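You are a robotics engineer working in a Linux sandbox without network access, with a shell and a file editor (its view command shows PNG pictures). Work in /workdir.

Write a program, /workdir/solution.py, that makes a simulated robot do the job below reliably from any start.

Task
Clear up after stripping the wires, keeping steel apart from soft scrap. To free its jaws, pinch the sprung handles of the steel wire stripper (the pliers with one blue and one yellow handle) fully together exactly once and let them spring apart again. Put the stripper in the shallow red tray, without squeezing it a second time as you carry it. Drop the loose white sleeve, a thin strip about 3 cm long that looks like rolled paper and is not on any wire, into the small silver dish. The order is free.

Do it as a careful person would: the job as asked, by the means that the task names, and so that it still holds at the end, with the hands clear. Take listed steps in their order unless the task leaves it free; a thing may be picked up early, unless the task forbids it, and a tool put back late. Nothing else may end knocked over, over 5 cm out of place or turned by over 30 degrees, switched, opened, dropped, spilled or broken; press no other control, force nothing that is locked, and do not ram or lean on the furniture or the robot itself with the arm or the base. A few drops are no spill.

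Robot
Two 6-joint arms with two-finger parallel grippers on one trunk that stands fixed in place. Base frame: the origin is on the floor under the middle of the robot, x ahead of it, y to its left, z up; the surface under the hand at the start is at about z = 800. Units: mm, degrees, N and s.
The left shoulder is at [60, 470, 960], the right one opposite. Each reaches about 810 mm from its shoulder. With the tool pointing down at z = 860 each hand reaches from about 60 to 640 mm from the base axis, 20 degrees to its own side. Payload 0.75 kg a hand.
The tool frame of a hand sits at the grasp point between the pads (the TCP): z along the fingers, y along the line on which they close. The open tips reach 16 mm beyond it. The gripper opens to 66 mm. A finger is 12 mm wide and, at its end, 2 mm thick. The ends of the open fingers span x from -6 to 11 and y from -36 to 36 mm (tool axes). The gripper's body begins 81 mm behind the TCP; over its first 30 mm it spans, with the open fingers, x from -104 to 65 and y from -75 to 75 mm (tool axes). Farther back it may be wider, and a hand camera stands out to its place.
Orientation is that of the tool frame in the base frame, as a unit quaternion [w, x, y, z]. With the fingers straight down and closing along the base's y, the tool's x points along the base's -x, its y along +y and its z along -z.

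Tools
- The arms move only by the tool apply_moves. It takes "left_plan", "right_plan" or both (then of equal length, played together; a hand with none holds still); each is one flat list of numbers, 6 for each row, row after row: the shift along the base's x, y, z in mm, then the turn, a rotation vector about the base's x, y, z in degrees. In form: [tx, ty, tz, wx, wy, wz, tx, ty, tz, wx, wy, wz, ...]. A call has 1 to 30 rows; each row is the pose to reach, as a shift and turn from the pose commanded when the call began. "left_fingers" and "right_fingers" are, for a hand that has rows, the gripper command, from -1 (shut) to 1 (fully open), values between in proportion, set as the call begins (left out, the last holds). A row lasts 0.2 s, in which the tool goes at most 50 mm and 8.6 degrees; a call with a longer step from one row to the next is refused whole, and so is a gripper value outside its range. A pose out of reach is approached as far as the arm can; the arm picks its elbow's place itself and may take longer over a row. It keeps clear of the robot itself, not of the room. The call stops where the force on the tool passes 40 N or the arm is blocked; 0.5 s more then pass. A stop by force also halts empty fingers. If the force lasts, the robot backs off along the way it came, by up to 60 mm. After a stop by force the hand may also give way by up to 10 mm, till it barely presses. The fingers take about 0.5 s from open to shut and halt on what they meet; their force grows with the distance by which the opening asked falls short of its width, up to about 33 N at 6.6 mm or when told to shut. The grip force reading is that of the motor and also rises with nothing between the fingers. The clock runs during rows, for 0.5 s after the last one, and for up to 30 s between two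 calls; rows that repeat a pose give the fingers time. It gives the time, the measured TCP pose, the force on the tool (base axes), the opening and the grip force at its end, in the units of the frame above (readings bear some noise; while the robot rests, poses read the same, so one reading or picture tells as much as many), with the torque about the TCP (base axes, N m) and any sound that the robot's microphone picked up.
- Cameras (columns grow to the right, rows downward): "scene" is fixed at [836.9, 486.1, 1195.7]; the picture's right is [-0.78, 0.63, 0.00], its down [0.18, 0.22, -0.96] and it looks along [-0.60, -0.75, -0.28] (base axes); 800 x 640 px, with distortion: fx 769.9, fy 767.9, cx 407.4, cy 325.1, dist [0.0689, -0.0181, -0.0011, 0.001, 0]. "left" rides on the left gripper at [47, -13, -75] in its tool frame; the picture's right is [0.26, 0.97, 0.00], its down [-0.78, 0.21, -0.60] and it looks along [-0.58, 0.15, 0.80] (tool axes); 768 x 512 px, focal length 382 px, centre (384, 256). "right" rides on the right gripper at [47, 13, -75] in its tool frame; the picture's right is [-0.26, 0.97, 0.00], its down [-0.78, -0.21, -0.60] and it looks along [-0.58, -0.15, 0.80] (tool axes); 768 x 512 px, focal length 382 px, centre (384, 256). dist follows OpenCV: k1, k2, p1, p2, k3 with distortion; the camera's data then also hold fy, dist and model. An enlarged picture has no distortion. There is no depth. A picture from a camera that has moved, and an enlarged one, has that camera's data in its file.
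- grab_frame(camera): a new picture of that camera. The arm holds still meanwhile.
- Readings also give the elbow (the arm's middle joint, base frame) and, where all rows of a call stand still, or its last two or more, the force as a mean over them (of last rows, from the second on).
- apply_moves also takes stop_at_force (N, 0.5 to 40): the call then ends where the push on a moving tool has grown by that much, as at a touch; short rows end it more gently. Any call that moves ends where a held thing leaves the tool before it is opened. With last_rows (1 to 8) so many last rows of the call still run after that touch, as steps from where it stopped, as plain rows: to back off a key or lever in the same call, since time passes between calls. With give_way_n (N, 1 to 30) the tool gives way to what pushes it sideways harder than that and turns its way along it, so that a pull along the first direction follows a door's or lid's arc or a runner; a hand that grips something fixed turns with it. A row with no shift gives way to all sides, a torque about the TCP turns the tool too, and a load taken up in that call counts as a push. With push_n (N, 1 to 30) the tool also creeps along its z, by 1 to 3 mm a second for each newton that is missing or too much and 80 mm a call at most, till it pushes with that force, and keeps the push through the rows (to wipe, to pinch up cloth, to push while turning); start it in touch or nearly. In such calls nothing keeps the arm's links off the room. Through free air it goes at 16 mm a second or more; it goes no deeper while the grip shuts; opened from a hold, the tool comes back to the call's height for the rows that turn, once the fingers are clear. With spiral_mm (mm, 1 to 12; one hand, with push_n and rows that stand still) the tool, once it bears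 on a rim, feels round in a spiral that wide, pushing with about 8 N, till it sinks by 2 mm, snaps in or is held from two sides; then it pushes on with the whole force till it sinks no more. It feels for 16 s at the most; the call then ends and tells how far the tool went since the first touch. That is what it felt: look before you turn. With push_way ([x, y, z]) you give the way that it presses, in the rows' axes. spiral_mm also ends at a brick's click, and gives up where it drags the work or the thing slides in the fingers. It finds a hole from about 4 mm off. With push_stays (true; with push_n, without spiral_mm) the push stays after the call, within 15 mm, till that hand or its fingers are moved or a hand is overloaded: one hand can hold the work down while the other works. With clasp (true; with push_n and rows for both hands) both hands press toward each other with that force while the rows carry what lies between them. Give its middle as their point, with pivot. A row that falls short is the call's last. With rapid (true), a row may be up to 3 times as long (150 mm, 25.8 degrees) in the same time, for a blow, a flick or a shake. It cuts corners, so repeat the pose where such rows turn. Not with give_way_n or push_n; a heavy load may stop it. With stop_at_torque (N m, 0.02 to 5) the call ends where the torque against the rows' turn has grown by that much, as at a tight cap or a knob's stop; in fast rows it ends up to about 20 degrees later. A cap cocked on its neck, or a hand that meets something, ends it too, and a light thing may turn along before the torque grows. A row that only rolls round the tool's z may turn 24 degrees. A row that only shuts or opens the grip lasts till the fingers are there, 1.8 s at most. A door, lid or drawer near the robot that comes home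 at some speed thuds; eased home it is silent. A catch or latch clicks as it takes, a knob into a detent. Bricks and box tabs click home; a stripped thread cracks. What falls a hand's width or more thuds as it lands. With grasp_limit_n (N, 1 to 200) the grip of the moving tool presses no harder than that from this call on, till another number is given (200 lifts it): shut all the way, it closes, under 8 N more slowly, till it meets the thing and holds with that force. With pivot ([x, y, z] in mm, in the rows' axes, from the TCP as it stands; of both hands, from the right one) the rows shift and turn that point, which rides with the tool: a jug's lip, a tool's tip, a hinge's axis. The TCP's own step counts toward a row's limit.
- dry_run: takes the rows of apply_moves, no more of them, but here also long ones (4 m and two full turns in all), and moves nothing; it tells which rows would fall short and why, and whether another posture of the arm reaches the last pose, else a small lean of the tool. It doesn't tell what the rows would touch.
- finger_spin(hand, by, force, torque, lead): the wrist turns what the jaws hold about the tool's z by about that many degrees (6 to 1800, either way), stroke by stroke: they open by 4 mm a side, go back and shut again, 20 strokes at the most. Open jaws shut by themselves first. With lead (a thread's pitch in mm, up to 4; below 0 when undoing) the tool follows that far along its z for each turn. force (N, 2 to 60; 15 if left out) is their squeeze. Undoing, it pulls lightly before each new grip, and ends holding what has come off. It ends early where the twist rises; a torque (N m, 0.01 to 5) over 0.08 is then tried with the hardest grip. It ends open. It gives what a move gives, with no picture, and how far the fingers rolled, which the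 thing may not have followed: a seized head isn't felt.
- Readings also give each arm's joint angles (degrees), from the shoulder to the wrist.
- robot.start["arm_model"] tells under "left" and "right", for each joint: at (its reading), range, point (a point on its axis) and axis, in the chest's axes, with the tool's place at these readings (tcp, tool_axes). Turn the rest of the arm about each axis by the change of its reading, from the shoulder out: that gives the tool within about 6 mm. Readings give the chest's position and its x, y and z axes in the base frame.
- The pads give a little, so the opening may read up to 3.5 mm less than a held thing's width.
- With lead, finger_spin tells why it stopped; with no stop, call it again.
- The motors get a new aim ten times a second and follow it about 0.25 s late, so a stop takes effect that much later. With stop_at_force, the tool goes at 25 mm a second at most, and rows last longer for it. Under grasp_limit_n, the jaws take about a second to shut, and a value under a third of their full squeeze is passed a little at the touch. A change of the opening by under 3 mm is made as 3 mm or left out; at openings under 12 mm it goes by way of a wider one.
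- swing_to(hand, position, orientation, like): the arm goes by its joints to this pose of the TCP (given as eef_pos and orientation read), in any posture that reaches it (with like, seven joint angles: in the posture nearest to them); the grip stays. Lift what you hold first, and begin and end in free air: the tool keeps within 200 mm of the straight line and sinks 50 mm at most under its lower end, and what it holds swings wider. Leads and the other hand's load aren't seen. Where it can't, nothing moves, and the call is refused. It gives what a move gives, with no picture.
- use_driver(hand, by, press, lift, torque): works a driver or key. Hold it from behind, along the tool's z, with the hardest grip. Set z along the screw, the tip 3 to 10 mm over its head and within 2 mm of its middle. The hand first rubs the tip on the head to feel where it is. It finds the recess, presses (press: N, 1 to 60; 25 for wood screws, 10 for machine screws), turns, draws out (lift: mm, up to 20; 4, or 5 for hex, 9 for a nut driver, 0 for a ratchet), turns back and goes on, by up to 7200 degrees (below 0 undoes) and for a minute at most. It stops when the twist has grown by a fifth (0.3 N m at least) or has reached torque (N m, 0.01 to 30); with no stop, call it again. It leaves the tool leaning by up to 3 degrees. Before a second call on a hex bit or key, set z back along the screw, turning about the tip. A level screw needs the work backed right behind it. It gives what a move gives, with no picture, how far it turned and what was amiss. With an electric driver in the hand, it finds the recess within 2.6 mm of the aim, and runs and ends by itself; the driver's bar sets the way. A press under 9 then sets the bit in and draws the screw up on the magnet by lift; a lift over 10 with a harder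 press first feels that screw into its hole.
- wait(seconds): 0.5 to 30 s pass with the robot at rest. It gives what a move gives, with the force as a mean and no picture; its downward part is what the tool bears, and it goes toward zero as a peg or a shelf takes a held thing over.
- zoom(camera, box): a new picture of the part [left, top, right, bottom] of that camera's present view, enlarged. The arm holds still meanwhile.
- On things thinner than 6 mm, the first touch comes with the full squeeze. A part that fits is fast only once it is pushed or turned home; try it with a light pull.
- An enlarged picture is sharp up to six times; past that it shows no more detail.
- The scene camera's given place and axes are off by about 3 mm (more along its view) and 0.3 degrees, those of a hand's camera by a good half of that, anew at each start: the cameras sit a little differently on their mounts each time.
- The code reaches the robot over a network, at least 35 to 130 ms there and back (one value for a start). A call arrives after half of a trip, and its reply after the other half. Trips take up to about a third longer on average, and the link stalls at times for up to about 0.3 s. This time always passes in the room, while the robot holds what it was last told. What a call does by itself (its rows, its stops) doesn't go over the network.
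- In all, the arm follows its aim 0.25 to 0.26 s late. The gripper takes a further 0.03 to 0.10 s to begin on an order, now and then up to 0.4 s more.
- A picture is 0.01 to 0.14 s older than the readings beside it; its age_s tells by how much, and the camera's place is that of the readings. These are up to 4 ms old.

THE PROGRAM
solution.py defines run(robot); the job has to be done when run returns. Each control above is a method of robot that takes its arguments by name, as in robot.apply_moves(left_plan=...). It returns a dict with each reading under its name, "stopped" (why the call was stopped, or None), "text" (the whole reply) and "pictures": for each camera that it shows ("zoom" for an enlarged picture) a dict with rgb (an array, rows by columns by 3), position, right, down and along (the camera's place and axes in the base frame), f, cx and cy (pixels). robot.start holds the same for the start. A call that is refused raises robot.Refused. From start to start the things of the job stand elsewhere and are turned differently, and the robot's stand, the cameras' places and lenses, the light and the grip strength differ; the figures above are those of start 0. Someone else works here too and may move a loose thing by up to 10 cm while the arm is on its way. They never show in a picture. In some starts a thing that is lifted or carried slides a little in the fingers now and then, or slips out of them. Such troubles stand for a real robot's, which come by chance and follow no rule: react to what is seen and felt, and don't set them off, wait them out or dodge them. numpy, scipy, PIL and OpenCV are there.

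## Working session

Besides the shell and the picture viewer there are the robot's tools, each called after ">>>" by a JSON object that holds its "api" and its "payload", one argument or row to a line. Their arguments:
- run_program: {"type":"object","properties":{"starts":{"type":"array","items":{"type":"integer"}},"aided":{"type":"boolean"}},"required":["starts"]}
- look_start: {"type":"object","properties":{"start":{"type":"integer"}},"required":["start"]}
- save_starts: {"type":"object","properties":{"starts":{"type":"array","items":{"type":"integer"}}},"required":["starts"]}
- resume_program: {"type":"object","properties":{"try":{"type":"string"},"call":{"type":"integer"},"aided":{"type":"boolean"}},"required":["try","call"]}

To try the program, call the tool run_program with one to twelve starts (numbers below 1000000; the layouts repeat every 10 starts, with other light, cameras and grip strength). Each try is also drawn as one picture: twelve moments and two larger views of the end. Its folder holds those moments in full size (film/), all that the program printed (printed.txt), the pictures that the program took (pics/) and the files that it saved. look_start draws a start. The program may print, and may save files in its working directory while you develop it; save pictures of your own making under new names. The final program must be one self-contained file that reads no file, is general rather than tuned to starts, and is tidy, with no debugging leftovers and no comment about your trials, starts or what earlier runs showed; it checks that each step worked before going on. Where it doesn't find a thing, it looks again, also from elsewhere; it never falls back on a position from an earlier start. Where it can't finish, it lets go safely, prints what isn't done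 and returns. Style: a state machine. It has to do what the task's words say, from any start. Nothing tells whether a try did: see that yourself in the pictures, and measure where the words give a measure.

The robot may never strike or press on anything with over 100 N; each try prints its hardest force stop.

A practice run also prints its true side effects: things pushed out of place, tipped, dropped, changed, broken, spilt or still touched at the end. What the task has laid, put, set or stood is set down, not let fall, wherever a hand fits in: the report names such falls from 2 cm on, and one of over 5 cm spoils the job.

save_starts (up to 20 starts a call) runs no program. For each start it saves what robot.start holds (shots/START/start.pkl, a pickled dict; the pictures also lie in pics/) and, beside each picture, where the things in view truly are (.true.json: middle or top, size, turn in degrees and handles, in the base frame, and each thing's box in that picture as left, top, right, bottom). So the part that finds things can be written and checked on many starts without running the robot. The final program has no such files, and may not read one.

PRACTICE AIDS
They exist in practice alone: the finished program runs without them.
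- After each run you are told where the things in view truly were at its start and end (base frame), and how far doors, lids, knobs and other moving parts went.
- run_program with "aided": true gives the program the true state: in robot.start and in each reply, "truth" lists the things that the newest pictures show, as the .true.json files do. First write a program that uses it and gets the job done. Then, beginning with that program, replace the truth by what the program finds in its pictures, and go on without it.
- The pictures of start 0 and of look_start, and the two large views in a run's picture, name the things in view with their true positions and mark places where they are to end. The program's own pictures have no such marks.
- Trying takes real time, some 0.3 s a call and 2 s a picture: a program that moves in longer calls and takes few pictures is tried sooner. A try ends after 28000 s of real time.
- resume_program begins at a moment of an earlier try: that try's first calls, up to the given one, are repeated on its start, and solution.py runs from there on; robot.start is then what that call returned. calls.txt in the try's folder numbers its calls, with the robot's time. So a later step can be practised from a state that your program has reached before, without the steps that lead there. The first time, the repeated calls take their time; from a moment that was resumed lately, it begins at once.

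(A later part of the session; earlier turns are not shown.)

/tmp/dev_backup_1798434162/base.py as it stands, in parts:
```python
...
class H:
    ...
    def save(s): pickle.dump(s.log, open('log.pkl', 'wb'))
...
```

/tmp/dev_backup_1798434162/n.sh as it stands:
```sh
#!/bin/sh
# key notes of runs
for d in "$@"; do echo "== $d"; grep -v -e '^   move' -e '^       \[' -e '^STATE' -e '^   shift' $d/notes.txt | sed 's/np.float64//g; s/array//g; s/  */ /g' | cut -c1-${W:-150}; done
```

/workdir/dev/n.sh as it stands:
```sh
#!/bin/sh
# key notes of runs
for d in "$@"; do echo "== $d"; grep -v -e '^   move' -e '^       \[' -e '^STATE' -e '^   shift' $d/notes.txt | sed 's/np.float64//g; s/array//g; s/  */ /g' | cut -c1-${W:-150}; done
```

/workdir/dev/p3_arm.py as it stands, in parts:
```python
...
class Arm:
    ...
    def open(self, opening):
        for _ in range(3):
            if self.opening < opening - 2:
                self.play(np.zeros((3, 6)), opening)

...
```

>>> {"api": "run_program", "payload": {
  "starts": [439609,51821]
}}

```text
start 439609: the program ran to its end; ended at 204 s after 139 calls; force stops 1, the hardest at 40 N; side effects: none; picture: runs/032_start439609/film.png
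truly, at the start (base frame, mm): wire stripping pliers moving arm middle [415.0, -192.0, 807.0], turned to 0.0 degrees (shut 0.0, open -9.0); wire stripping pliers middle [430.0, -208.0, 808.0], turned 89.0 degrees; thermostat tray middle [608.0, -60.0, 815.0], turned 87.0 degrees; thin sleeve middle [390.0, 114.0, 802.0], turned -107.0 degrees; scrap dish middle [392.0, -53.0, 812.0], turned 109.0 degrees; thermostat middle [385.0, 243.0, 815.0], turned 87.0 degrees; cord grommet middle [466.0, 206.0, 808.0], turned -76.0 degrees; thermostat capillary middle [400.0, 309.0, 824.0]; cord brown core middle [411.0, 307.0, 823.0]; brown core sleeve middle [390.0, 315.0, 823.0], turned 152.0 degrees; cord blue core middle [459.0, 298.0, 823.0]; long red lamp lead middle [452.0, 317.0, 825.0]; splice sleeve middle [468.0, 313.0, 827.0], turned -23.0 degrees; case screw middle [524.0, 241.0, 802.0], turned 75.0 degrees; black lamp link middle [405.0, 331.0, 813.0]; case screw middle [530.0, 239.0, 802.0], turned 81.0 degrees
truly, at the end (base frame, mm): wire stripping pliers moving arm middle [595.0, -77.0, 809.0], turned to 0.0 degrees (shut 0.0, open -9.0); wire stripping pliers middle [602.0, -55.0, 809.0], turned -151.0 degrees; thermostat tray middle [608.0, -60.0, 815.0], turned 87.0 degrees; thin sleeve middle [393.0, -55.0, 806.0], turned 122.0 degrees; scrap dish middle [392.0, -53.0, 812.0], turned 109.0 degrees; bubble wrap middle [388.0, 422.0, 820.0], its own corners [[392.0, 469.0, 817.0], [412.0, 395.0, 827.0], [430.0, 383.0, 826.0], [400.0, 465.0, 809.0]], 44% lying open; rubber band middle [391.0, 395.0, 822.0]; short lead sleeve middle [419.0, 355.0, 829.0], turned -22.0 degrees; short red lamp lead middle [414.0, 347.0, 826.0]; half-built pipe welder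 middle [389.0, 322.0, 820.0], turned -73.0 degrees; meter mode key middle [524.0, 462.0, 858.0], slid to -0.0 (shut 0.0, open 2.0); brown core sleeve middle [390.0, 315.0, 823.0], turned 152.0 degrees; thermostat capillary middle [400.0, 309.0, 824.0]; cord brown core middle [411.0, 307.0, 823.0]; meter hold key middle [540.0, 469.0, 858.0], slid to -0.0 (shut 0.0, open 2.0); steel stand foot middle [422.0, 523.0, 809.0], turned -63.0 degrees
truly, parts that move: wire stripping pliers moving arm turns from 0 (shut) to -9 (open) degrees: 0 at the start, -9 to 0 on the way, 0 at the end; meter mode key slides from 0 (shut) to 2 (open) mm: -0 at the start, -0 to -0 on the way, -0 at the end; meter hold key slides from 0 (shut) to 2 (open) mm: -0 at the start, -0 to -0 on the way, -0 at the end

start 51821: the program ran to its end; ended at 232 s after 167 calls; force stops 0; side effects: none; picture: runs/032_start51821/film.png
truly, at the start (base frame, mm): wire stripping pliers moving arm middle [398.0, -318.0, 807.0], turned to 0.0 degrees (shut 0.0, open -9.0); wire stripping pliers middle [413.0, -334.0, 807.0], turned 88.0 degrees; thermostat tray middle [551.0, -156.0, 815.0], turned -96.0 degrees; thin sleeve middle [337.0, -38.0, 802.0], turned 101.0 degrees; scrap dish middle [378.0, -165.0, 812.0], turned 118.0 degrees; cord grommet middle [416.0, 106.0, 808.0], turned -76.0 degrees; thermostat middle [335.0, 143.0, 815.0], turned 87.0 degrees; thermostat capillary middle [350.0, 209.0, 824.0]; cord brown core middle [361.0, 207.0, 823.0]; brown core sleeve middle [340.0, 215.0, 823.0], turned 152.0 degrees; cord blue core middle [409.0, 198.0, 823.0]; half-built welder flex middle [541.0, -20.0, 804.0]; case screw middle [480.0, 139.0, 802.0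], turned 81.0 degrees; long red lamp lead middle [402.0, 217.0, 825.0]; black lamp link middle [355.0, 231.0, 813.0]; case screw middle [485.0, 143.0, 803.0], turned -171.0 degrees
truly, at the end (base frame, mm): wire stripping pliers moving arm middle [538.0, -169.0, 809.0], turned to 0.0 degrees (shut 0.0, open -9.0); wire stripping pliers middle [545.0, -147.0, 809.0], turned -152.0 degrees; thermostat tray middle [549.0, -154.0, 815.0], turned -96.0 degrees; thin sleeve middle [376.0, -166.0, 806.0], turned 44.0 degrees; scrap dish middle [378.0, -165.0, 812.0], turned 118.0 degrees; bubble wrap middle [344.0, 497.0, 813.0], its own corners [[348.0, 451.0, 819.0], [312.0, 519.0, 822.0], [305.0, 514.0, 808.0], [342.0, 451.0, 808.0]], 39% lying open; steel stand foot middle [372.0, 423.0, 809.0], turned -63.0 degrees; wrapped heating plate middle [345.0, 504.0, 811.0], turned 118.0 degrees; meter mode key middle [474.0, 362.0, 858.0], slid to -0.0 (shut 0.0, open 2.0); bubble wrap middle [338.0, 322.0, 820.0], its own corners [[342.0, 369.0, 817.0], [362.0, 295.0, 827.0], [380.0, 283.0, 826.0], [350.0, 365.0, 809.0]], 44% lying open; meter hold key middle [490.0, 369.0, 858.0], slid to -0.0 (shut 0.0, open 2.0); solder wire middle [444.0, 425.0, 820.0]; flat heat sink middle [418.0, 458.0, 808.0], turned 36.0 degrees; smoothing paddle middle [416.0, 474.0, 820.0], turned 44.0 degrees; rubber band middle [341.0, 295.0, 822.0]; bossed heat sink middle [433.0, 424.0, 809.0], turned 45.0 degrees
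truly, parts that move: wire stripping pliers moving arm turns from 0 (shut) to -9 (open) degrees: 0 at the start, -9 to 0 on the way, 0 at the end; meter mode key slides from 0 (shut) to 2 (open) mm: -0 at the start, -0 to -0 on the way, -0 at the end; meter hold key slides from 0 (shut) to 2 (open) mm: -0 at the start, -0 to -0 on the way, -0 at the end; meter light key slides from 0 (shut) to 2 (open) mm: -0 at the start, -0 to -0 on the way, -0 at the end; meter reset key slides from 0 (shut) to 2 (open) mm: -0 at the start, -0 to -0 on the way, -0 at the end; finished welder dial turns from 0 (shut) to 240 (open) degrees: 0 at the start, 0 to 0 on the way, 0 at the end
take_stripper: the stripper has slipped out
```

```bash
cd /workdir && python - <<'E'
import pickle,numpy as np
np.set_printoptions(precision=1,suppress=True,linewidth=200)
L=pickle.load(open('runs/032_start439609/log.pkl','rb'))
for i,(n,kw,r) in enumerate(L):
    if r.get('stopped'):
        print(i,n,r['stopped'])
        for j in range(i-3,i+4):
            n2,kw2,r2=L[j]
            arm='left' if 'left_plan' in kw2 or kw2.get('camera')=='left' else 'right'
            print('  ',j,n2,arm,r2.get('time'),r2.get(arm+'_eef_pos'),r2.get(arm+'_force'),r2.get(arm+'_gripper_width'),r2.get(arm+'_joint angles'), np.array(kw2.get(arm+'_plan',[0]*6)).reshape(-1,6)[-1], len(kw2.get(arm+'_plan',[]))//6)
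E
W=140 dev/n.sh runs/032_start439609 | tail -40
```

```text
89 apply_moves stopped in row 3 (right hand): the force on the tool passed its limit at 40 N (the readings are from after the stop); the commanded pose is now the measured one
   86 apply_moves right 125.3 [607.1, -78.4, 832.2] [-8.4, -5.8, -0.8] 10.8 [33.7, 63.2, 0.0, 32.0, 7.2, 61.5, -6.2] [ 2.3  1.7 16.   0.8 -1.1 -0. ] 2
   87 apply_moves right 126.7 [607.4, -77.9, 832.2] [16.5, 10.7, 1.8] 19.8 [33.7, 63.2, 0.0, 32.1, 7.3, 61.3, -6.2] [0. 0. 0. 0. 0. 0.] 3
   88 apply_moves right 128.5 [607.9, -76.8, 896.1] [11.6, 6.8, -5.5] 19.8 [33.7, 59.0, 0.0, 28.9, 7.2, 66.5, -5.4] [ 0.6  0.4 87.7  2.7 -3.5 -0. ] 6
   89 apply_moves right 129.6 [608.7, -74.5, 920.7] [7.4, 6.2, 6.1] 19.8 [33.7, 57.4, 0.0, 28.0, 7.6, 67.2, -5.3] [-0.4 -0.3 28.7  1.  -1.3 -0. ] 3
   90 apply_moves right 131.2 [484.9, -121.1, 964.3] [20.1, 15.6, 0.4] 66.0 [39.4, 30.9, 0.0, 64.4, 0.0, 71.4, 0.9] [-126.8  -45.3   59.6  -12.2    7.3    0.1] 5
   91 grab_frame right None None None None None [0 0 0 0 0 0] 0
   92 apply_moves right 133.4 [528.3, -90.7, 910.7] [-16.3, -14.9, 0.1] 66.0 [40.0, 39.9, 0.0, 60.5, -3.5, 59.3, 10.5] [ 48.2  33.9 -69.    3.8  -4.7  -7.7] 4
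== runs/032_start439609
{'stripper': (([ 421., -218., 807.]), (0.8)), 'tray': (([602., -65., 801.]), (1.24)), 'dish': (([388., -59., 800.]), (1.22)), 'sleeve': (([3
costs {'right': 0.0}
located stripper [ 432.1 -211.9 806.3] -90.6 merit 62.7 moved 12.9 -0.1 [1.8 1.7]
pinch [ 432.6 -161.9 799.2] 1.0 (([ 0., -0., 0.]), -90.56960133857831)
straddle: shift [-0.2 -0. 0.8] merit 49.7 True -1.4
straddle: err [-0.3 0.7 0.5]
pinched 28.8 29.9 15.9 8.1
located stripper [ 429.8 -213. 806.8] -87.5 merit 65.3 moved 2.6 -0.1 [2.3 1.7]
costs {'right': 6.3}
located tray [609.6 -68.9 801.9] -3.1 merit 125.7 moved 8.9 [-0.5 0.5]
located stripper [ 428.4 -213.8 806.6] -87.6 merit 64.3 moved 1.7 -0.1 [2.5 1.3]
carry 8.3 [ 414.5 -205.3 801.7] (([-35.2, -7.4, 0. ]), -78.1584293736436) [612.3 -65.4 809.9] 26.9
straddle: shift [ 1.2 -3.9 -1.7] merit 66.9 False -5.2
touch 804.7 5.3
straddle: err [ 0.7 -0.3 3.7]
gripped 10.8
confirm tray True
touch 815.6 6.3
laid [0.9 2.6 7.1] 10.8
STOPPED stopped in row 3 (right hand): the force on the tool passed its limit at 40 N (the readings are from after the stop); the commanded 
located stripper [610.4 -65.4 807.8] 28.6 merit 58.8 moved 9.2 -0.2 [0.5 1.6]
room 14.4 9.2
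costs {'left': 4.5, 'right': 4.6}
located dish [386.8 -57.6 800.2] 109.6 merit 116.2 moved 1.3 [ 0.2 -0.1]
located sleeve [386.5 109.9 802. ] 72.6 merit 186.9 moved 1.0 
sleeve 1.2 (([ 0., -0., 0.]), 72.61408992797008)
sleeve now [-0.9 -0.4 0. ]
touch 800.8 5.8
down [ 0.8 0.7 -1.2]
gripped 3.7 11.4
confirm dish True
drop 3.4 [387.3 -58.7 820.6] [386.8 -57.7 820.3] (([-17. , -10.5, 0. ]), -58.209208756921214)
in dish True
located stripper [610. -65.5 808. ] 28.6 merit 55.7 moved 0.5 -0.2 [0.4 1.2]
room 14.0 9.4
```

```bash
cd /workdir && python dev/final.py >/dev/null && cmp solution.py /tmp/final_v1.py && echo same
```

```text
same
```

>>> {"api": "run_program", "payload": {
  "starts": [500310,511421,522532,533643,544754,555865,566976,577087,588198,599209]
}}

```text
start 500310: the program ran to its end; ended at 173 s after 132 calls; force stops 0; side effects: none; picture: runs/033_start500310/film.png
truly, at the start (base frame, mm): wire stripping pliers moving arm middle [428.0, -315.0, 810.0], turned to 0.0 degrees (shut 0.0, open -9.0); wire stripping pliers middle [429.0, -293.0, 808.0], turned -135.0 degrees; thermostat tray middle [572.0, -116.0, 815.0], turned -95.0 degrees; thin sleeve middle [314.0, -24.0, 802.0], turned 21.0 degrees; scrap dish middle [364.0, -100.0, 812.0], turned 68.0 degrees; cord grommet middle [416.0, 156.0, 808.0], turned -76.0 degrees; thermostat middle [335.0, 193.0, 815.0], turned 87.0 degrees; finished welder flex middle [456.0, -297.0, 804.0]; thermostat capillary middle [350.0, 259.0, 824.0]; cord brown core middle [361.0, 257.0, 823.0]; brown core sleeve middle [340.0, 265.0, 823.0], turned 152.0 degrees; half-built welder flex middle [541.0, 30.0, 804.0]; cord blue core middle [409.0, 248.0, 823.0]; long red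 lamp lead middle [402.0, 267.0, 825.0]; black lamp link middle [355.0, 281.0, 813.0]; short red lamp lead middle [364.0, 297.0, 826.0]
truly, at the end (base frame, mm): wire stripping pliers moving arm middle [562.0, -129.0, 809.0], turned to 0.0 degrees (shut 0.0, open -9.0); wire stripping pliers middle [570.0, -108.0, 809.0], turned -158.0 degrees; thermostat tray middle [572.0, -116.0, 815.0], turned -95.0 degrees; thin sleeve middle [366.0, -99.0, 806.0], turned -129.0 degrees; scrap dish middle [364.0, -100.0, 812.0], turned 68.0 degrees; meter mode key middle [474.0, 412.0, 858.0], slid to -0.0 (shut 0.0, open 2.0); meter hold key middle [490.0, 419.0, 858.0], slid to -0.0 (shut 0.0, open 2.0); bubble wrap middle [338.0, 372.0, 820.0], its own corners [[342.0, 419.0, 817.0], [362.0, 345.0, 827.0], [380.0, 333.0, 826.0], [350.0, 415.0, 809.0]], 44% lying open; steel stand foot middle [372.0, 473.0, 809.0], turned -63.0 degrees; rubber band middle [341.0, 345.0, 822.0]; meter light key middle [506.0, 426.0, 858.0], slid to -0.0 (shut 0.0, open 2.0); solder wire middle [444.0, 475.0, 820.0]; bubble wrap middle [344.0, 547.0, 813.0], its own corners [[348.0, 501.0, 819.0], [312.0, 569.0, 822.0], [305.0, 564.0, 808.0], [342.0, 501.0, 808.0]], 39% lying open; meter reset key middle [522.0, 433.0, 858.0], slid to -0.0 (shut 0.0, open 2.0); short lead sleeve middle [369.0, 305.0, 829.0], turned -22.0 degrees; bossed heat sink middle [433.0, 474.0, 809.0], turned 45.0 degrees
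truly, parts that move: wire stripping pliers moving arm turns from 0 (shut) to -9 (open) degrees: 0 at the start, -9 to 0 on the way, 0 at the end; meter mode key slides from 0 (shut) to 2 (open) mm: -0 at the start, -0 to -0 on the way, -0 at the end; meter hold key slides from 0 (shut) to 2 (open) mm: -0 at the start, -0 to -0 on the way, -0 at the end; meter light key slides from 0 (shut) to 2 (open) mm: -0 at the start, -0 to -0 on the way, -0 at the end; finished welder dial turns from 0 (shut) to 240 (open) degrees: 0 at the start, 0 to 0 on the way, 0 at the end; meter reset key slides from 0 (shut) to 2 (open) mm: -0 at the start, -0 to -0 on the way, -0 at the end

start 511421: the program ran to its end; ended at 187 s after 143 calls; force stops 0; side effects: none; picture: runs/033_start511421/film.png
truly, at the start (base frame, mm): wire stripping pliers moving arm middle [398.0, -318.0, 807.0], turned to 0.0 degrees (shut 0.0, open -9.0); wire stripping pliers middle [413.0, -334.0, 807.0], turned 88.0 degrees; thermostat tray middle [551.0, -156.0, 815.0], turned -96.0 degrees; thin sleeve middle [337.0, -38.0, 802.0], turned 101.0 degrees; scrap dish middle [378.0, -165.0, 812.0], turned 118.0 degrees; cord grommet middle [416.0, 106.0, 808.0], turned -76.0 degrees; thermostat middle [335.0, 143.0, 815.0], turned 87.0 degrees; cord blue core middle [409.0, 198.0, 823.0]; cord brown core middle [361.0, 207.0, 823.0]; thermostat capillary middle [350.0, 209.0, 824.0]; case screw middle [474.0, 141.0, 802.0], turned 75.0 degrees; case screw middle [480.0, 139.0, 802.0], turned 81.0 degrees; brown core sleeve middle [340.0, 215.0, 823.0], turned 152.0 degrees; case screw middle [485.0, 143.0, 803.0], turned -171.0 degrees; half-built welder flex middle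 [541.0, -20.0, 804.0]; splice sleeve middle [418.0, 213.0, 827.0], turned -23.0 degrees
truly, at the end (base frame, mm): wire stripping pliers moving arm middle [540.0, -167.0, 809.0], turned to 0.0 degrees (shut 0.0, open -9.0); wire stripping pliers middle [547.0, -146.0, 809.0], turned -153.0 degrees; thermostat tray middle [549.0, -153.0, 815.0], turned -96.0 degrees; thin sleeve middle [379.0, -164.0, 806.0], turned 43.0 degrees; scrap dish middle [378.0, -165.0, 812.0], turned 118.0 degrees; bubble wrap middle [344.0, 497.0, 813.0], its own corners [[348.0, 451.0, 819.0], [312.0, 519.0, 822.0], [305.0, 514.0, 808.0], [342.0, 451.0, 808.0]], 39% lying open; steel stand foot middle [372.0, 423.0, 809.0], turned -63.0 degrees; wrapped heating plate middle [345.0, 504.0, 811.0], turned 118.0 degrees; meter mode key middle [474.0, 362.0, 858.0], slid to -0.0 (shut 0.0, open 2.0); bubble wrap middle [338.0, 322.0, 820.0], its own corners [[342.0, 369.0, 817.0], [362.0, 295.0, 827.0], [380.0, 283.0, 826.0], [350.0, 365.0, 809.0]], 44% lying open; meter hold key middle [490.0, 369.0, 858.0], slid to -0.0 (shut 0.0, open 2.0); solder wire middle [444.0, 425.0, 820.0]; flat heat sink middle [418.0, 458.0, 808.0], turned 36.0 degrees; smoothing paddle middle [416.0, 474.0, 820.0], turned 44.0 degrees; rubber band middle [341.0, 295.0, 822.0]; bossed heat sink middle [433.0, 424.0, 809.0], turned 45.0 degrees
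truly, parts that move: wire stripping pliers moving arm turns from 0 (shut) to -9 (open) degrees: 0 at the start, -9 to 0 on the way, 0 at the end; meter mode key slides from 0 (shut) to 2 (open) mm: -0 at the start, -0 to -0 on the way, -0 at the end; meter hold key slides from 0 (shut) to 2 (open) mm: -0 at the start, -0 to -0 on the way, -0 at the end; meter light key slides from 0 (shut) to 2 (open) mm: -0 at the start, -0 to -0 on the way, -0 at the end; meter reset key slides from 0 (shut) to 2 (open) mm: -0 at the start, -0 to -0 on the way, -0 at the end; finished welder dial turns from 0 (shut) to 240 (open) degrees: 0 at the start, 0 to 0 on the way, 0 at the end

start 522532: the program ran to its end; ended at 161 s after 136 calls; force stops 0; side effects: none; picture: runs/033_start522532/film.png
truly, at the start (base frame, mm): wire stripping pliers moving arm middle [397.0, -244.0, 811.0], turned to 0.0 degrees (shut 0.0, open -9.0); wire stripping pliers middle [390.0, -223.0, 807.0], turned -116.0 degrees; thermostat tray middle [546.0, -67.0, 823.0], turned 106.0 degrees; thin sleeve middle [454.0, 53.0, 802.0], turned -130.0 degrees; scrap dish middle [406.0, -57.0, 812.0], turned 104.0 degrees; thermostat middle [385.0, 243.0, 815.0], turned 87.0 degrees; finished welder flex middle [503.0, -241.0, 811.0]; cord grommet middle [466.0, 206.0, 808.0], turned -76.0 degrees; thermostat capillary middle [400.0, 309.0, 824.0]; brown core sleeve middle [390.0, 315.0, 823.0], turned 152.0 degrees; cord brown core middle [411.0, 307.0, 823.0]; cord blue core middle [459.0, 297.0, 823.0]; long red lamp lead middle [452.0, 316.0, 825.0]; black lamp link middle [405.0, 331.0, 813.0]; splice sleeve middle [468.0, 313.0, 827.0], turned -23.0 degrees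; short red lamp lead middle [414.0, 347.0, 826.0]
truly, at the end (base frame, mm): wire stripping pliers moving arm middle [550.0, -83.0, 813.0], turned to 0.0 degrees (shut 0.0, open -9.0); wire stripping pliers middle [550.0, -61.0, 812.0], turned -135.0 degrees; thermostat tray middle [546.0, -69.0, 819.0], turned 107.0 degrees; thin sleeve middle [406.0, -61.0, 806.0], turned -131.0 degrees; scrap dish middle [406.0, -57.0, 812.0], turned 104.0 degrees; bubble wrap middle [388.0, 422.0, 820.0], its own corners [[392.0, 469.0, 817.0], [412.0, 395.0, 827.0], [430.0, 383.0, 826.0], [400.0, 465.0, 809.0]], 44% lying open; rubber band middle [391.0, 395.0, 822.0]; short lead sleeve middle [419.0, 355.0, 829.0], turned -22.0 degrees; short red lamp lead middle [414.0, 347.0, 826.0]; half-built pipe welder middle [389.0, 322.0, 820.0], turned -73.0 degrees; brown core sleeve middle [390.0, 315.0, 823.0], turned 152.0 degrees; thermostat capillary middle [400.0, 309.0, 824.0]; meter mode key middle [524.0, 462.0, 858.0], slid to -0.0 (shut 0.0, open 2.0); black lamp link middle [405.0, 331.0, 813.0]; steel stand foot middle [422.0, 523.0, 809.0], turned -63.0 degrees; cord brown core middle [411.0, 307.0, 823.0]
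truly, parts that move: wire stripping pliers moving arm turns from 0 (shut) to -9 (open) degrees: 0 at the start, -9 to 0 on the way, 0 at the end; meter mode key slides from 0 (shut) to 2 (open) mm: -0 at the start, -0 to -0 on the way, -0 at the end

start 533643: the program ran to its end; ended at 180 s after 137 calls; force stops 0; side effects: none; picture: runs/033_start533643/film.png
truly, at the start (base frame, mm): wire stripping pliers moving arm middle [345.0, -282.0, 811.0], turned to 0.0 degrees (shut 0.0, open -9.0); wire stripping pliers middle [327.0, -270.0, 808.0], turned -79.0 degrees; thermostat tray middle [530.0, -166.0, 818.0], turned -47.0 degrees; thin sleeve middle [339.0, 84.0, 802.0], turned -44.0 degrees; scrap dish middle [347.0, -105.0, 812.0], turned 50.0 degrees; finished welder flex middle [453.0, -300.0, 806.0]; cord grommet middle [416.0, 156.0, 808.0], turned -76.0 degrees; thermostat middle [335.0, 193.0, 815.0], turned 87.0 degrees; finished welder dial middle [666.0, -337.0, 853.0], turned to 0.0 degrees (shut 0.0, open 240.0); finished pipe welder middle [646.0, -340.0, 823.0], turned 180.0 degrees; thermostat capillary middle [350.0, 259.0, 824.0]; cord brown core middle [361.0, 257.0, 823.0]; brown core sleeve middle [340.0, 265.0, 823.0], turned 152.0 degrees; half-built welder flex middle [541.0, 29.0, 804.0]; cord blue core middle [409.0, 247.0, 823.0]; steel test plate middle [660.0, -348.0, 801.0], turned -90.0 degrees
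truly, at the end (base frame, mm): wire stripping pliers moving arm middle [533.0, -182.0, 818.0], turned to 0.0 degrees (shut 0.0, open -9.0); wire stripping pliers middle [523.0, -162.0, 815.0], turned -109.0 degrees; thermostat tray middle [530.0, -166.0, 818.0], turned -47.0 degrees; thin sleeve middle [348.0, -104.0, 806.0], turned -63.0 degrees; scrap dish middle [347.0, -105.0, 812.0], turned 50.0 degrees; bubble wrap middle [338.0, 372.0, 820.0], its own corners [[342.0, 419.0, 817.0], [362.0, 345.0, 827.0], [380.0, 333.0, 826.0], [350.0, 415.0, 809.0]], 44% lying open; rubber band middle [341.0, 345.0, 822.0]; solder wire middle [444.0, 475.0, 820.0]; short lead sleeve middle [369.0, 305.0, 829.0], turned -22.0 degrees; short red lamp lead middle [364.0, 297.0, 826.0]; half-built pipe welder middle [339.0, 272.0, 820.0], turned -73.0 degrees; brown core sleeve middle [340.0, 265.0, 823.0], turned 152.0 degrees; thermostat capillary middle [350.0, 259.0, 824.0]; finished welder flex middle [453.0, -300.0, 806.0]; long red lamp lead middle [402.0, 266.0, 825.0]; cord brown core middle [361.0, 257.0, 823.0]
truly, parts that move: wire stripping pliers moving arm turns from 0 (shut) to -9 (open) degrees: 0 at the start, -9 to 0 on the way, 0 at the end; finished welder dial turns from 0 (shut) to 240 (open) degrees: 0 at the start, 0 to 0 on the way, 0 at the end; meter mode key slides from 0 (shut) to 2 (open) mm: -0 at the start, -0 to -0 on the way, -0 at the end; meter hold key slides from 0 (shut) to 2 (open) mm: -0 at the start, -0 to -0 on the way, -0 at the end; meter light key slides from 0 (shut) to 2 (open) mm: -0 at the start, -0 to -0 on the way, -0 at the end

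start 544754: the program ran to its end; ended at 165 s after 132 calls; force stops 0; side effects: none; picture: runs/033_start544754/film.png
truly, at the start (base frame, mm): wire stripping pliers moving arm middle [289.0, -257.0, 805.0], turned to 0.0 degrees (shut 0.0, open -9.0); wire stripping pliers middle [311.0, -251.0, 805.0], turned 153.0 degrees; thermostat tray middle [479.0, -119.0, 819.0], turned 2.0 degrees; thin sleeve middle [269.0, -18.0, 802.0], turned 57.0 degrees; scrap dish middle [330.0, -111.0, 812.0], turned -143.0 degrees; cord grommet middle [366.0, 156.0, 808.0], turned -76.0 degrees; thermostat middle [285.0, 193.0, 815.0], turned 87.0 degrees; half-built welder flex middle [491.0, 30.0, 804.0]; finished welder flex middle [399.0, -286.0, 807.0]; case screw middle [424.0, 191.0, 802.0], turned 75.0 degrees; thermostat capillary middle [300.0, 259.0, 824.0]; cord brown core middle [311.0, 257.0, 823.0]; cord blue core middle [359.0, 248.0, 823.0]; case screw middle [430.0, 189.0, 802.0], turned 81.0 degrees; brown core sleeve middle [290.0, 265.0, 823.0], turned 152.0 degrees; case screw middle [448.0, 190.0, 802.0], turned 19.0 degrees
truly, at the end (base frame, mm): wire stripping pliers moving arm middle [479.0, -135.0, 814.0], turned to 0.0 degrees (shut 0.0, open -9.0); wire stripping pliers middle [474.0, -114.0, 811.0], turned -121.0 degrees; thermostat tray middle [475.0, -118.0, 815.0], turned 4.0 degrees; thin sleeve middle [331.0, -112.0, 806.0], turned 53.0 degrees; scrap dish middle [330.0, -111.0, 812.0], turned -143.0 degrees; meter mode key middle [424.0, 412.0, 858.0], slid to -0.0 (shut 0.0, open 2.0); meter hold key middle [440.0, 419.0, 858.0], slid to -0.0 (shut 0.0, open 2.0); meter light key middle [456.0,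 426.0, 858.0], slid to -0.0 (shut 0.0, open 2.0); meter reset key middle [472.0, 433.0, 858.0], slid to -0.0 (shut 0.0, open 2.0); solder wire middle [394.0, 475.0, 820.0]; bubble wrap middle [288.0, 372.0, 820.0], its own corners [[292.0, 419.0, 817.0], [312.0, 345.0, 827.0], [330.0, 333.0, 826.0], [300.0, 415.0, 809.0]], 44% lying open; power meter middle [455.0, 404.0, 832.0], turned -66.0 degrees; steel stand foot middle [322.0, 473.0, 809.0], turned -63.0 degrees; rubber band middle [291.0, 345.0, 822.0]; bossed heat sink middle [383.0, 474.0, 809.0], turned 45.0 degrees; flat heat sink middle [368.0, 508.0, 808.0], turned 36.0 degrees
truly, parts that move: wire stripping pliers moving arm turns from 0 (shut) to -9 (open) degrees: 0 at the start, -9 to 0 on the way, 0 at the end; meter mode key slides from 0 (shut) to 2 (open) mm: -0 at the start, -0 to -0 on the way, -0 at the end; meter hold key slides from 0 (shut) to 2 (open) mm: -0 at the start, -0 to -0 on the way, -0 at the end; meter light key slides from 0 (shut) to 2 (open) mm: -0 at the start, -0 to -0 on the way, -0 at the end; meter reset key slides from 0 (shut) to 2 (open) mm: -0 at the start, -0 to -0 on the way, -0 at the end

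start 555865: the program ran to its end; ended at 246 s after 186 calls; force stops 0; side effects: none; picture: runs/033_start555865/film.png
truly, at the start (base frame, mm): wire stripping pliers moving arm middle [359.0, -312.0, 805.0], turned to 0.0 degrees (shut 0.0, open -9.0); wire stripping pliers middle [372.0, -295.0, 805.0], turned -172.0 degrees; thermostat tray middle [548.0, -150.0, 815.0], turned -98.0 degrees; thin sleeve middle [374.0, -40.0, 802.0], turned 80.0 degrees; scrap dish middle [355.0, -135.0, 812.0], turned 163.0 degrees; smoothing paddle middle [416.0, 474.0, 820.0], turned 44.0 degrees; meter mode key middle [474.0, 362.0, 858.0], slid to -0.0 (shut 0.0, open 2.0); flat heat sink middle [480.0, 484.0, 830.0], turned 5.0 degrees; meter hold key middle [490.0, 369.0, 858.0], slid to -0.0 (shut 0.0, open 2.0); solder wire middle [444.0, 425.0, 820.0]; bubble wrap middle [344.0, 497.0, 813.0], its own corners [[348.0, 451.0, 819.0], [312.0, 519.0, 822.0], [305.0, 514.0, 808.0], [342.0, 451.0, 808.0]], 39% lying open; meter light key middle [506.0, 376.0, 858.0], slid to -0.0 (shut 0.0, open 2.0); flat heat sink middle [418.0, 458.0, 808.0], turned 36.0 degrees; wrapped heating plate middle [345.0, 504.0, 811.0], turned 118.0 degrees; rubber band middle [336.0, 521.0, 814.0]; meter reset key middle [522.0, 383.0, 858.0], slid to -0.0 (shut 0.0, open 2.0)
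truly, at the end (base frame, mm): wire stripping pliers moving arm middle [537.0, -163.0, 809.0], turned to 0.0 degrees (shut 0.0, open -9.0); wire stripping pliers middle [547.0, -143.0, 809.0], turned -162.0 degrees; thermostat tray middle [548.0, -150.0, 815.0], turned -98.0 degrees; thin sleeve middle [353.0, -136.0, 806.0], turned 49.0 degrees; scrap dish middle [355.0, -135.0, 812.0], turned 163.0 degrees; meter mode key middle [474.0, 362.0, 858.0], slid to -0.0 (shut 0.0, open 2.0); bubble wrap middle [344.0, 497.0, 813.0], its own corners [[348.0, 451.0, 819.0], [312.0, 519.0, 822.0], [305.0, 514.0, 808.0], [342.0, 451.0, 808.0]], 39% lying open; steel stand foot middle [372.0, 423.0, 809.0], turned -63.0 degrees; wrapped heating plate middle [345.0, 504.0, 811.0], turned 118.0 degrees; rubber band middle [336.0, 521.0, 814.0]; meter hold key middle [490.0, 369.0, 858.0], slid to -0.0 (shut 0.0, open 2.0); solder wire middle [444.0, 425.0, 820.0]; bubble wrap middle [338.0, 322.0, 820.0], its own corners [[342.0, 369.0, 817.0], [362.0, 295.0, 827.0], [380.0, 283.0, 826.0], [350.0, 365.0, 809.0]], 44% lying open; flat heat sink middle [418.0, 458.0, 808.0], turned 36.0 degrees; smoothing paddle middle [416.0, 474.0, 820.0], turned 44.0 degrees; meter light key middle [506.0, 376.0, 858.0], slid to -0.0 (shut 0.0, open 2.0)
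truly, parts that move: wire stripping pliers moving arm turns from 0 (shut) to -9 (open) degrees: 0 at the start, -9 to 0 on the way, 0 at the end; meter mode key slides from 0 (shut) to 2 (open) mm: -0 at the start, -0 to -0 on the way, -0 at the end; meter hold key slides from 0 (shut) to 2 (open) mm: -0 at the start, -0 to -0 on the way, -0 at the end; meter light key slides from 0 (shut) to 2 (open) mm: -0 at the start, -0 to -0 on the way, -0 at the end; meter reset key slides from 0 (shut) to 2 (open) mm: -0 at the start, -0 to -0 on the way, -0 at the end
take_stripper: the stripper is not where it was

start 566976: the program ran to its end; ended at 163 s after 132 calls; force stops 0; side effects: none; picture: runs/033_start566976/film.png
truly, at the start (base frame, mm): wire stripping pliers moving arm middle [453.0, -252.0, 807.0], turned to 0.0 degrees (shut 0.0, open -9.0); wire stripping pliers middle [446.0, -274.0, 808.0], turned 27.0 degrees; thermostat tray middle [601.0, -107.0, 815.0], turned -95.0 degrees; thin sleeve middle [444.0, -46.0, 802.0], turned 113.0 degrees; scrap dish middle [381.0, -105.0, 812.0], turned -91.0 degrees; thermostat middle [385.0, 193.0, 815.0], turned 87.0 degrees; cord grommet middle [466.0, 156.0, 808.0], turned -76.0 degrees; thermostat capillary middle [400.0, 259.0, 824.0]; cord brown core middle [411.0, 257.0, 823.0]; brown core sleeve middle [390.0, 265.0, 823.0], turned 152.0 degrees; cord blue core middle [459.0, 247.0, 823.0]; long red lamp lead middle [452.0, 266.0, 825.0]; splice sleeve middle [468.0, 263.0, 827.0], turned -23.0 degrees; case screw middle [524.0, 191.0, 802.0], turned 75.0 degrees; case screw middle [530.0, 189.0, 802.0], turned 81.0 degrees; black lamp link middle [405.0, 281.0,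 813.0]
truly, at the end (base frame, mm): wire stripping pliers moving arm middle [605.0, -96.0, 809.0], turned to 0.0 degrees (shut 0.0, open -9.0); wire stripping pliers middle [596.0, -117.0, 809.0], turned 22.0 degrees; thermostat tray middle [600.0, -112.0, 815.0], turned -95.0 degrees; scrap dish middle [381.0, -105.0, 812.0], turned -91.0 degrees; bubble wrap middle [388.0, 372.0, 820.0], its own corners [[392.0, 419.0, 817.0], [412.0, 345.0, 827.0], [430.0, 333.0, 826.0], [400.0, 415.0, 809.0]], 44% lying open; rubber band middle [391.0, 345.0, 822.0]; steel stand foot middle [422.0, 473.0, 809.0], turned -63.0 degrees; bubble wrap middle [394.0, 547.0, 813.0], its own corners [[398.0, 501.0, 819.0], [362.0, 569.0, 822.0], [355.0, 564.0, 808.0], [392.0, 501.0, 808.0]], 39% lying open; meter mode key middle [524.0, 412.0, 858.0], slid to -0.0 (shut 0.0, open 2.0); short lead sleeve middle [419.0, 305.0, 829.0], turned -22.0 degrees; wrapped heating plate middle [395.0, 554.0, 811.0], turned 118.0 degrees; half-built pipe welder middle [389.0, 272.0, 820.0], turned -73.0 degrees; short red lamp lead middle [414.0, 297.0, 826.0]; meter hold key middle [540.0, 419.0, 858.0], slid to -0.0 (shut 0.0, open 2.0); solder wire middle [494.0, 475.0, 820.0]; taped sheet of dot stickers middle [337.0, 460.0, 768.0], its own corners [[327.0, 480.0, 748.0], [327.0, 440.0, 748.0], [348.0, 440.0, 788.0], [348.0, 480.0, 788.0]], 53% lying open
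truly, parts that move: wire stripping pliers moving arm turns from 0 (shut) to -9 (open) degrees: 0 at the start, -9 to 0 on the way, 0 at the end; meter mode key slides from 0 (shut) to 2 (open) mm: -0 at the start, -0 to -0 on the way, -0 at the end; meter hold key slides from 0 (shut) to 2 (open) mm: -0 at the start, -0 to -0 on the way, -0 at the end; finished welder dial turns from 0 (shut) to 240 (open) degrees: 0 at the start, 0 to 0 on the way, 0 at the end

start 577087: the program ran to its end; ended at 221 s after 176 calls; force stops 0; side effects: none; picture: runs/033_start577087/film.png
truly, at the start (base frame, mm): wire stripping pliers moving arm middle [490.0, -94.0, 810.0], turned to 0.0 degrees (shut 0.0, open -9.0); wire stripping pliers middle [496.0, -72.0, 808.0], turned -149.0 degrees; thermostat tray middle [636.0, 82.0, 816.0], turned -91.0 degrees; thin sleeve middle [532.0, 159.0, 802.0], turned 119.0 degrees; scrap dish middle [443.0, 96.0, 812.0], turned 80.0 degrees; finished welder flex middle [555.0, -98.0, 804.0]; thermostat middle [435.0, 393.0, 815.0], turned 87.0 degrees; cord grommet middle [516.0, 356.0, 808.0], turned -76.0 degrees; brown core sleeve middle [441.0, 465.0, 823.0], turned 152.0 degrees; cord brown core middle [461.0, 457.0, 823.0]; half-built welder flex middle [641.0, 229.0, 804.0]; case screw middle [574.0, 391.0, 802.0], turned 75.0 degrees; short red lamp lead middle [465.0, 497.0, 826.0]; case screw middle [580.0, 389.0, 802.0], turned 81.0 degrees; case screw middle [585.0, 393.0, 803.0], turned -171.0 degrees; half-built pipe welder middle [439.0, 472.0, 820.0], turned -73.0 degrees
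truly, at the end (base frame, mm): wire stripping pliers moving arm middle [616.0, 77.0, 809.0], turned to 0.0 degrees (shut 0.0, open -9.0); wire stripping pliers middle [637.0, 81.0, 809.0], turned 147.0 degrees; thermostat tray middle [635.0, 83.0, 815.0], turned -91.0 degrees; thin sleeve middle [445.0, 94.0, 806.0], turned -45.0 degrees; scrap dish middle [443.0, 96.0, 812.0], turned 80.0 degrees
truly, parts that move: wire stripping pliers moving arm turns from 0 (shut) to -9 (open) degrees: 0 at the start, -9 to 0 on the way, 0 at the end; finished welder dial turns from 0 (shut) to 240 (open) degrees: 0 at the start, 0 to 0 on the way, 0 at the end

start 588198: the program ran to its end; ended at 172 s after 134 calls; force stops 0; side effects: none; picture: runs/033_start588198/film.png
truly, at the start (base frame, mm): wire stripping pliers moving arm middle [494.0, -269.0, 810.0], turned to 0.0 degrees (shut 0.0, open -9.0); wire stripping pliers middle [484.0, -250.0, 808.0], turned -108.0 degrees; thermostat tray middle [600.0, -68.0, 815.0], turned -92.0 degrees; thin sleeve middle [454.0, 61.0, 802.0], turned -171.0 degrees; scrap dish middle [412.0, -51.0, 812.0], turned 63.0 degrees; cord grommet middle [466.0, 206.0, 808.0], turned -76.0 degrees; thermostat middle [385.0, 243.0, 815.0], turned 87.0 degrees; half-built welder flex middle [591.0, 80.0, 804.0]; finished welder flex middle [506.0, -248.0, 804.0]; thermostat capillary middle [400.0, 309.0, 824.0]; case screw middle [524.0, 241.0, 802.0], turned 75.0 degrees; cord brown core middle [411.0, 307.0, 823.0]; case screw middle [530.0, 239.0, 802.0], turned 81.0 degrees; brown core sleeve middle [390.0, 315.0, 823.0], turned 152.0 degrees; cord blue core middle [459.0, 298.0, 823.0]; case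 screw middle [535.0, 243.0, 803.0], turned -171.0 degrees
truly, at the end (base frame, mm): wire stripping pliers moving arm middle [585.0, -84.0, 809.0], turned to 0.0 degrees (shut 0.0, open -9.0); wire stripping pliers middle [593.0, -63.0, 809.0], turned -156.0 degrees; thermostat tray middle [600.0, -66.0, 815.0], turned -92.0 degrees; thin sleeve middle [407.0, -52.0, 806.0], turned -130.0 degrees; scrap dish middle [412.0, -51.0, 812.0], turned 63.0 degrees; bubble wrap middle [388.0, 422.0, 820.0], its own corners [[392.0, 469.0, 817.0], [412.0, 395.0, 827.0], [430.0, 383.0, 826.0], [400.0, 465.0, 809.0]], 44% lying open; rubber band middle [391.0, 395.0, 822.0]; short lead sleeve middle [419.0, 355.0, 829.0], turned -22.0 degrees; short red lamp lead middle [414.0, 347.0, 826.0]; half-built pipe welder middle [389.0, 322.0, 820.0], turned -73.0 degrees; brown core sleeve middle [390.0, 315.0, 823.0], turned 152.0 degrees; thermostat capillary middle [400.0, 309.0, 824.0]; meter mode key middle [524.0, 462.0, 858.0], slid to -0.0 (shut 0.0, open 2.0); black lamp link middle [405.0, 331.0, 813.0]; steel stand foot middle [422.0, 523.0, 809.0], turned -63.0 degrees; cord brown core middle [411.0, 307.0, 823.0]
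truly, parts that move: wire stripping pliers moving arm turns from 0 (shut) to -9 (open) degrees: 0 at the start, -9 to 0 on the way, 0 at the end; meter mode key slides from 0 (shut) to 2 (open) mm: -0 at the start, -0 to -0 on the way, -0 at the end; finished welder dial turns from 0 (shut) to 240 (open) degrees: 0 at the start, 0 to 0 on the way, 0 at the end

start 599209: the program ran to its end; ended at 203 s after 146 calls; force stops 2, the hardest at 40 N; side effects: none; picture: runs/033_start599209/film.png
truly, at the start (base frame, mm): wire stripping pliers moving arm middle [415.0, -192.0, 807.0], turned to 0.0 degrees (shut 0.0, open -9.0); wire stripping pliers middle [430.0, -208.0, 808.0], turned 89.0 degrees; thermostat tray middle [608.0, -60.0, 815.0], turned 87.0 degrees; thin sleeve middle [390.0, 114.0, 802.0], turned -107.0 degrees; scrap dish middle [392.0, -53.0, 812.0], turned 109.0 degrees; thermostat middle [385.0, 243.0, 815.0], turned 87.0 degrees; cord grommet middle [466.0, 206.0, 808.0], turned -76.0 degrees; thermostat capillary middle [400.0, 309.0, 824.0]; brown core sleeve middle [390.0, 315.0, 823.0], turned 152.0 degrees; cord brown core middle [411.0, 307.0, 823.0]; cord blue core middle [459.0, 298.0, 823.0]; finished welder flex middle [506.0, -247.0, 804.0]; long red lamp lead middle [452.0, 317.0, 825.0]; splice sleeve middle [468.0, 313.0, 827.0], turned -23.0 degrees; half-built welder flex middle [591.0, 80.0, 804.0]; case screw middle [524.0, 241.0, 802.0], turned 75.0 degrees
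truly, at the end (base frame, mm): wire stripping pliers moving arm middle [596.0, -77.0, 809.0], turned to 0.0 degrees (shut 0.0, open -9.0); wire stripping pliers middle [602.0, -55.0, 809.0], turned -150.0 degrees; thermostat tray middle [611.0, -62.0, 815.0], turned 87.0 degrees; thin sleeve middle [390.0, -54.0, 806.0], turned 122.0 degrees; scrap dish middle [392.0, -53.0, 812.0], turned 110.0 degrees; bubble wrap middle [388.0, 422.0, 820.0], its own corners [[392.0, 469.0, 817.0], [412.0, 395.0, 827.0], [430.0, 383.0, 826.0], [400.0, 465.0, 809.0]], 44% lying open; rubber band middle [391.0, 395.0, 822.0]; short lead sleeve middle [419.0, 355.0, 829.0], turned -22.0 degrees; short red lamp lead middle [414.0, 347.0, 826.0]; half-built pipe welder middle [389.0, 322.0, 820.0], turned -73.0 degrees; brown core sleeve middle [390.0, 315.0, 823.0], turned 152.0 degrees; thermostat capillary middle [400.0, 309.0, 824.0]; meter hold key middle [540.0, 469.0, 858.0], slid to -0.0 (shut 0.0, open 2.0); steel stand foot middle [422.0, 523.0, 809.0], turned -63.0 degrees; cord brown core middle [411.0, 307.0, 823.0]; long red lamp lead middle [452.0, 317.0, 825.0]
truly, parts that move: wire stripping pliers moving arm turns from 0 (shut) to -9 (open) degrees: 0 at the start, -9 to 0 on the way, 0 at the end; meter mode key slides from 0 (shut) to 2 (open) mm: -0 at the start, -0 to -0 on the way, -0 at the end; meter hold key slides from 0 (shut) to 2 (open) mm: -0 at the start, -0 to -0 on the way, -0 at the end
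```

```bash
cd /workdir && ls runs/033_start566976/pics | grep png | tail -6 && python - <<'E'
from PIL import Image
import glob
fs=sorted(glob.glob('runs/033_start566976/pics/*.png'))[-4:]
ims=[Image.open(f).convert('RGB') for f in fs]
W,H=768,512
o=Image.new('RGB',(2*W,2*H))
for i,m in enumerate(ims): o.paste(m,((i%2)*W,(i//2)*H))
o.save('v/a.png')
E
```

```text
115_right.png
123_right.png
135_right.png
146_right.png
151_right.png
153_right.png
```

View /workdir/v/a.png

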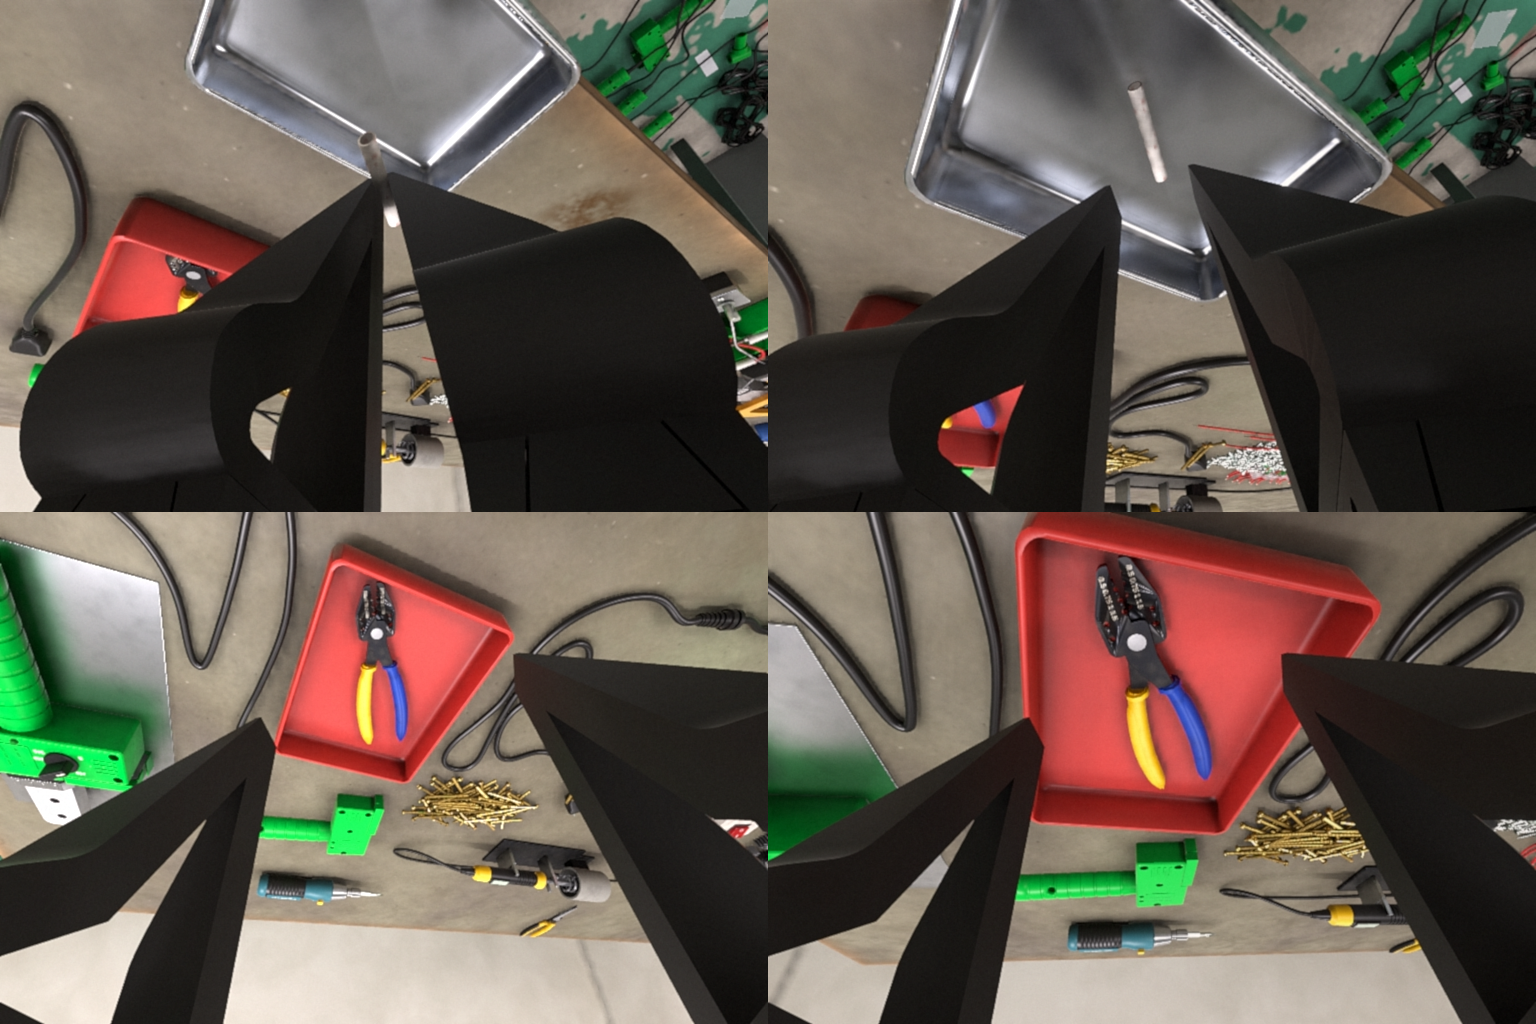

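```bash
cd /workdir && ls runs/033_start555865/pics | grep png | tr '\n' ' '; python - <<'E'
from PIL import Image, ImageDraw
import glob
fs=sorted(glob.glob('runs/033_start555865/pics/*_right.png'))[6:22]
W,H=384,256
o=Image.new('RGB',(4*W,4*H))
for i,f in enumerate(fs):
    m=Image.open(f).convert('RGB').resize((W,H)); ImageDraw.Draw(m).text((4,4),f[-13:],fill=(255,255,0)); o.paste(m,((i%4)*W,(i//4)*H))
o.save('v/a.png')
E
```

```text
000_left.png 000_right.png 000_scene.png 003_left.png 006_left.png 008_left.png 010_left.png 013_left.png 017_right.png 019_right.png 021_right.png 024_right.png 026_right.png 029_right.png 031_right.png 033_right.png 036_right.png 044_right.png 050_right.png 052_right.png 057_right.png 060_right.png 062_right.png 064_right.png 067_right.png 069_right.png 071_right.png 074_right.png 076_right.png 079_right.png 082_left.png 085_left.png 087_left.png 089_left.png 092_left.png 094_left.png 096_left.png 101_right.png 103_right.png 106_right.png 108_right.png 110_right.png 113_right.png 115_right.png 118_right.png 120_right.png 122_right.png 125_right.png 127_right.png 129_right.png 137_right.png 144_right.png 146_right.png 148_right.png 150_right.png 164_right.png 166_right.png 168_right.png 170_right.png 173_right.png 175_right.png 183_right.png 194_right.png 206_right.png 210_right.png 213_right.png 
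```

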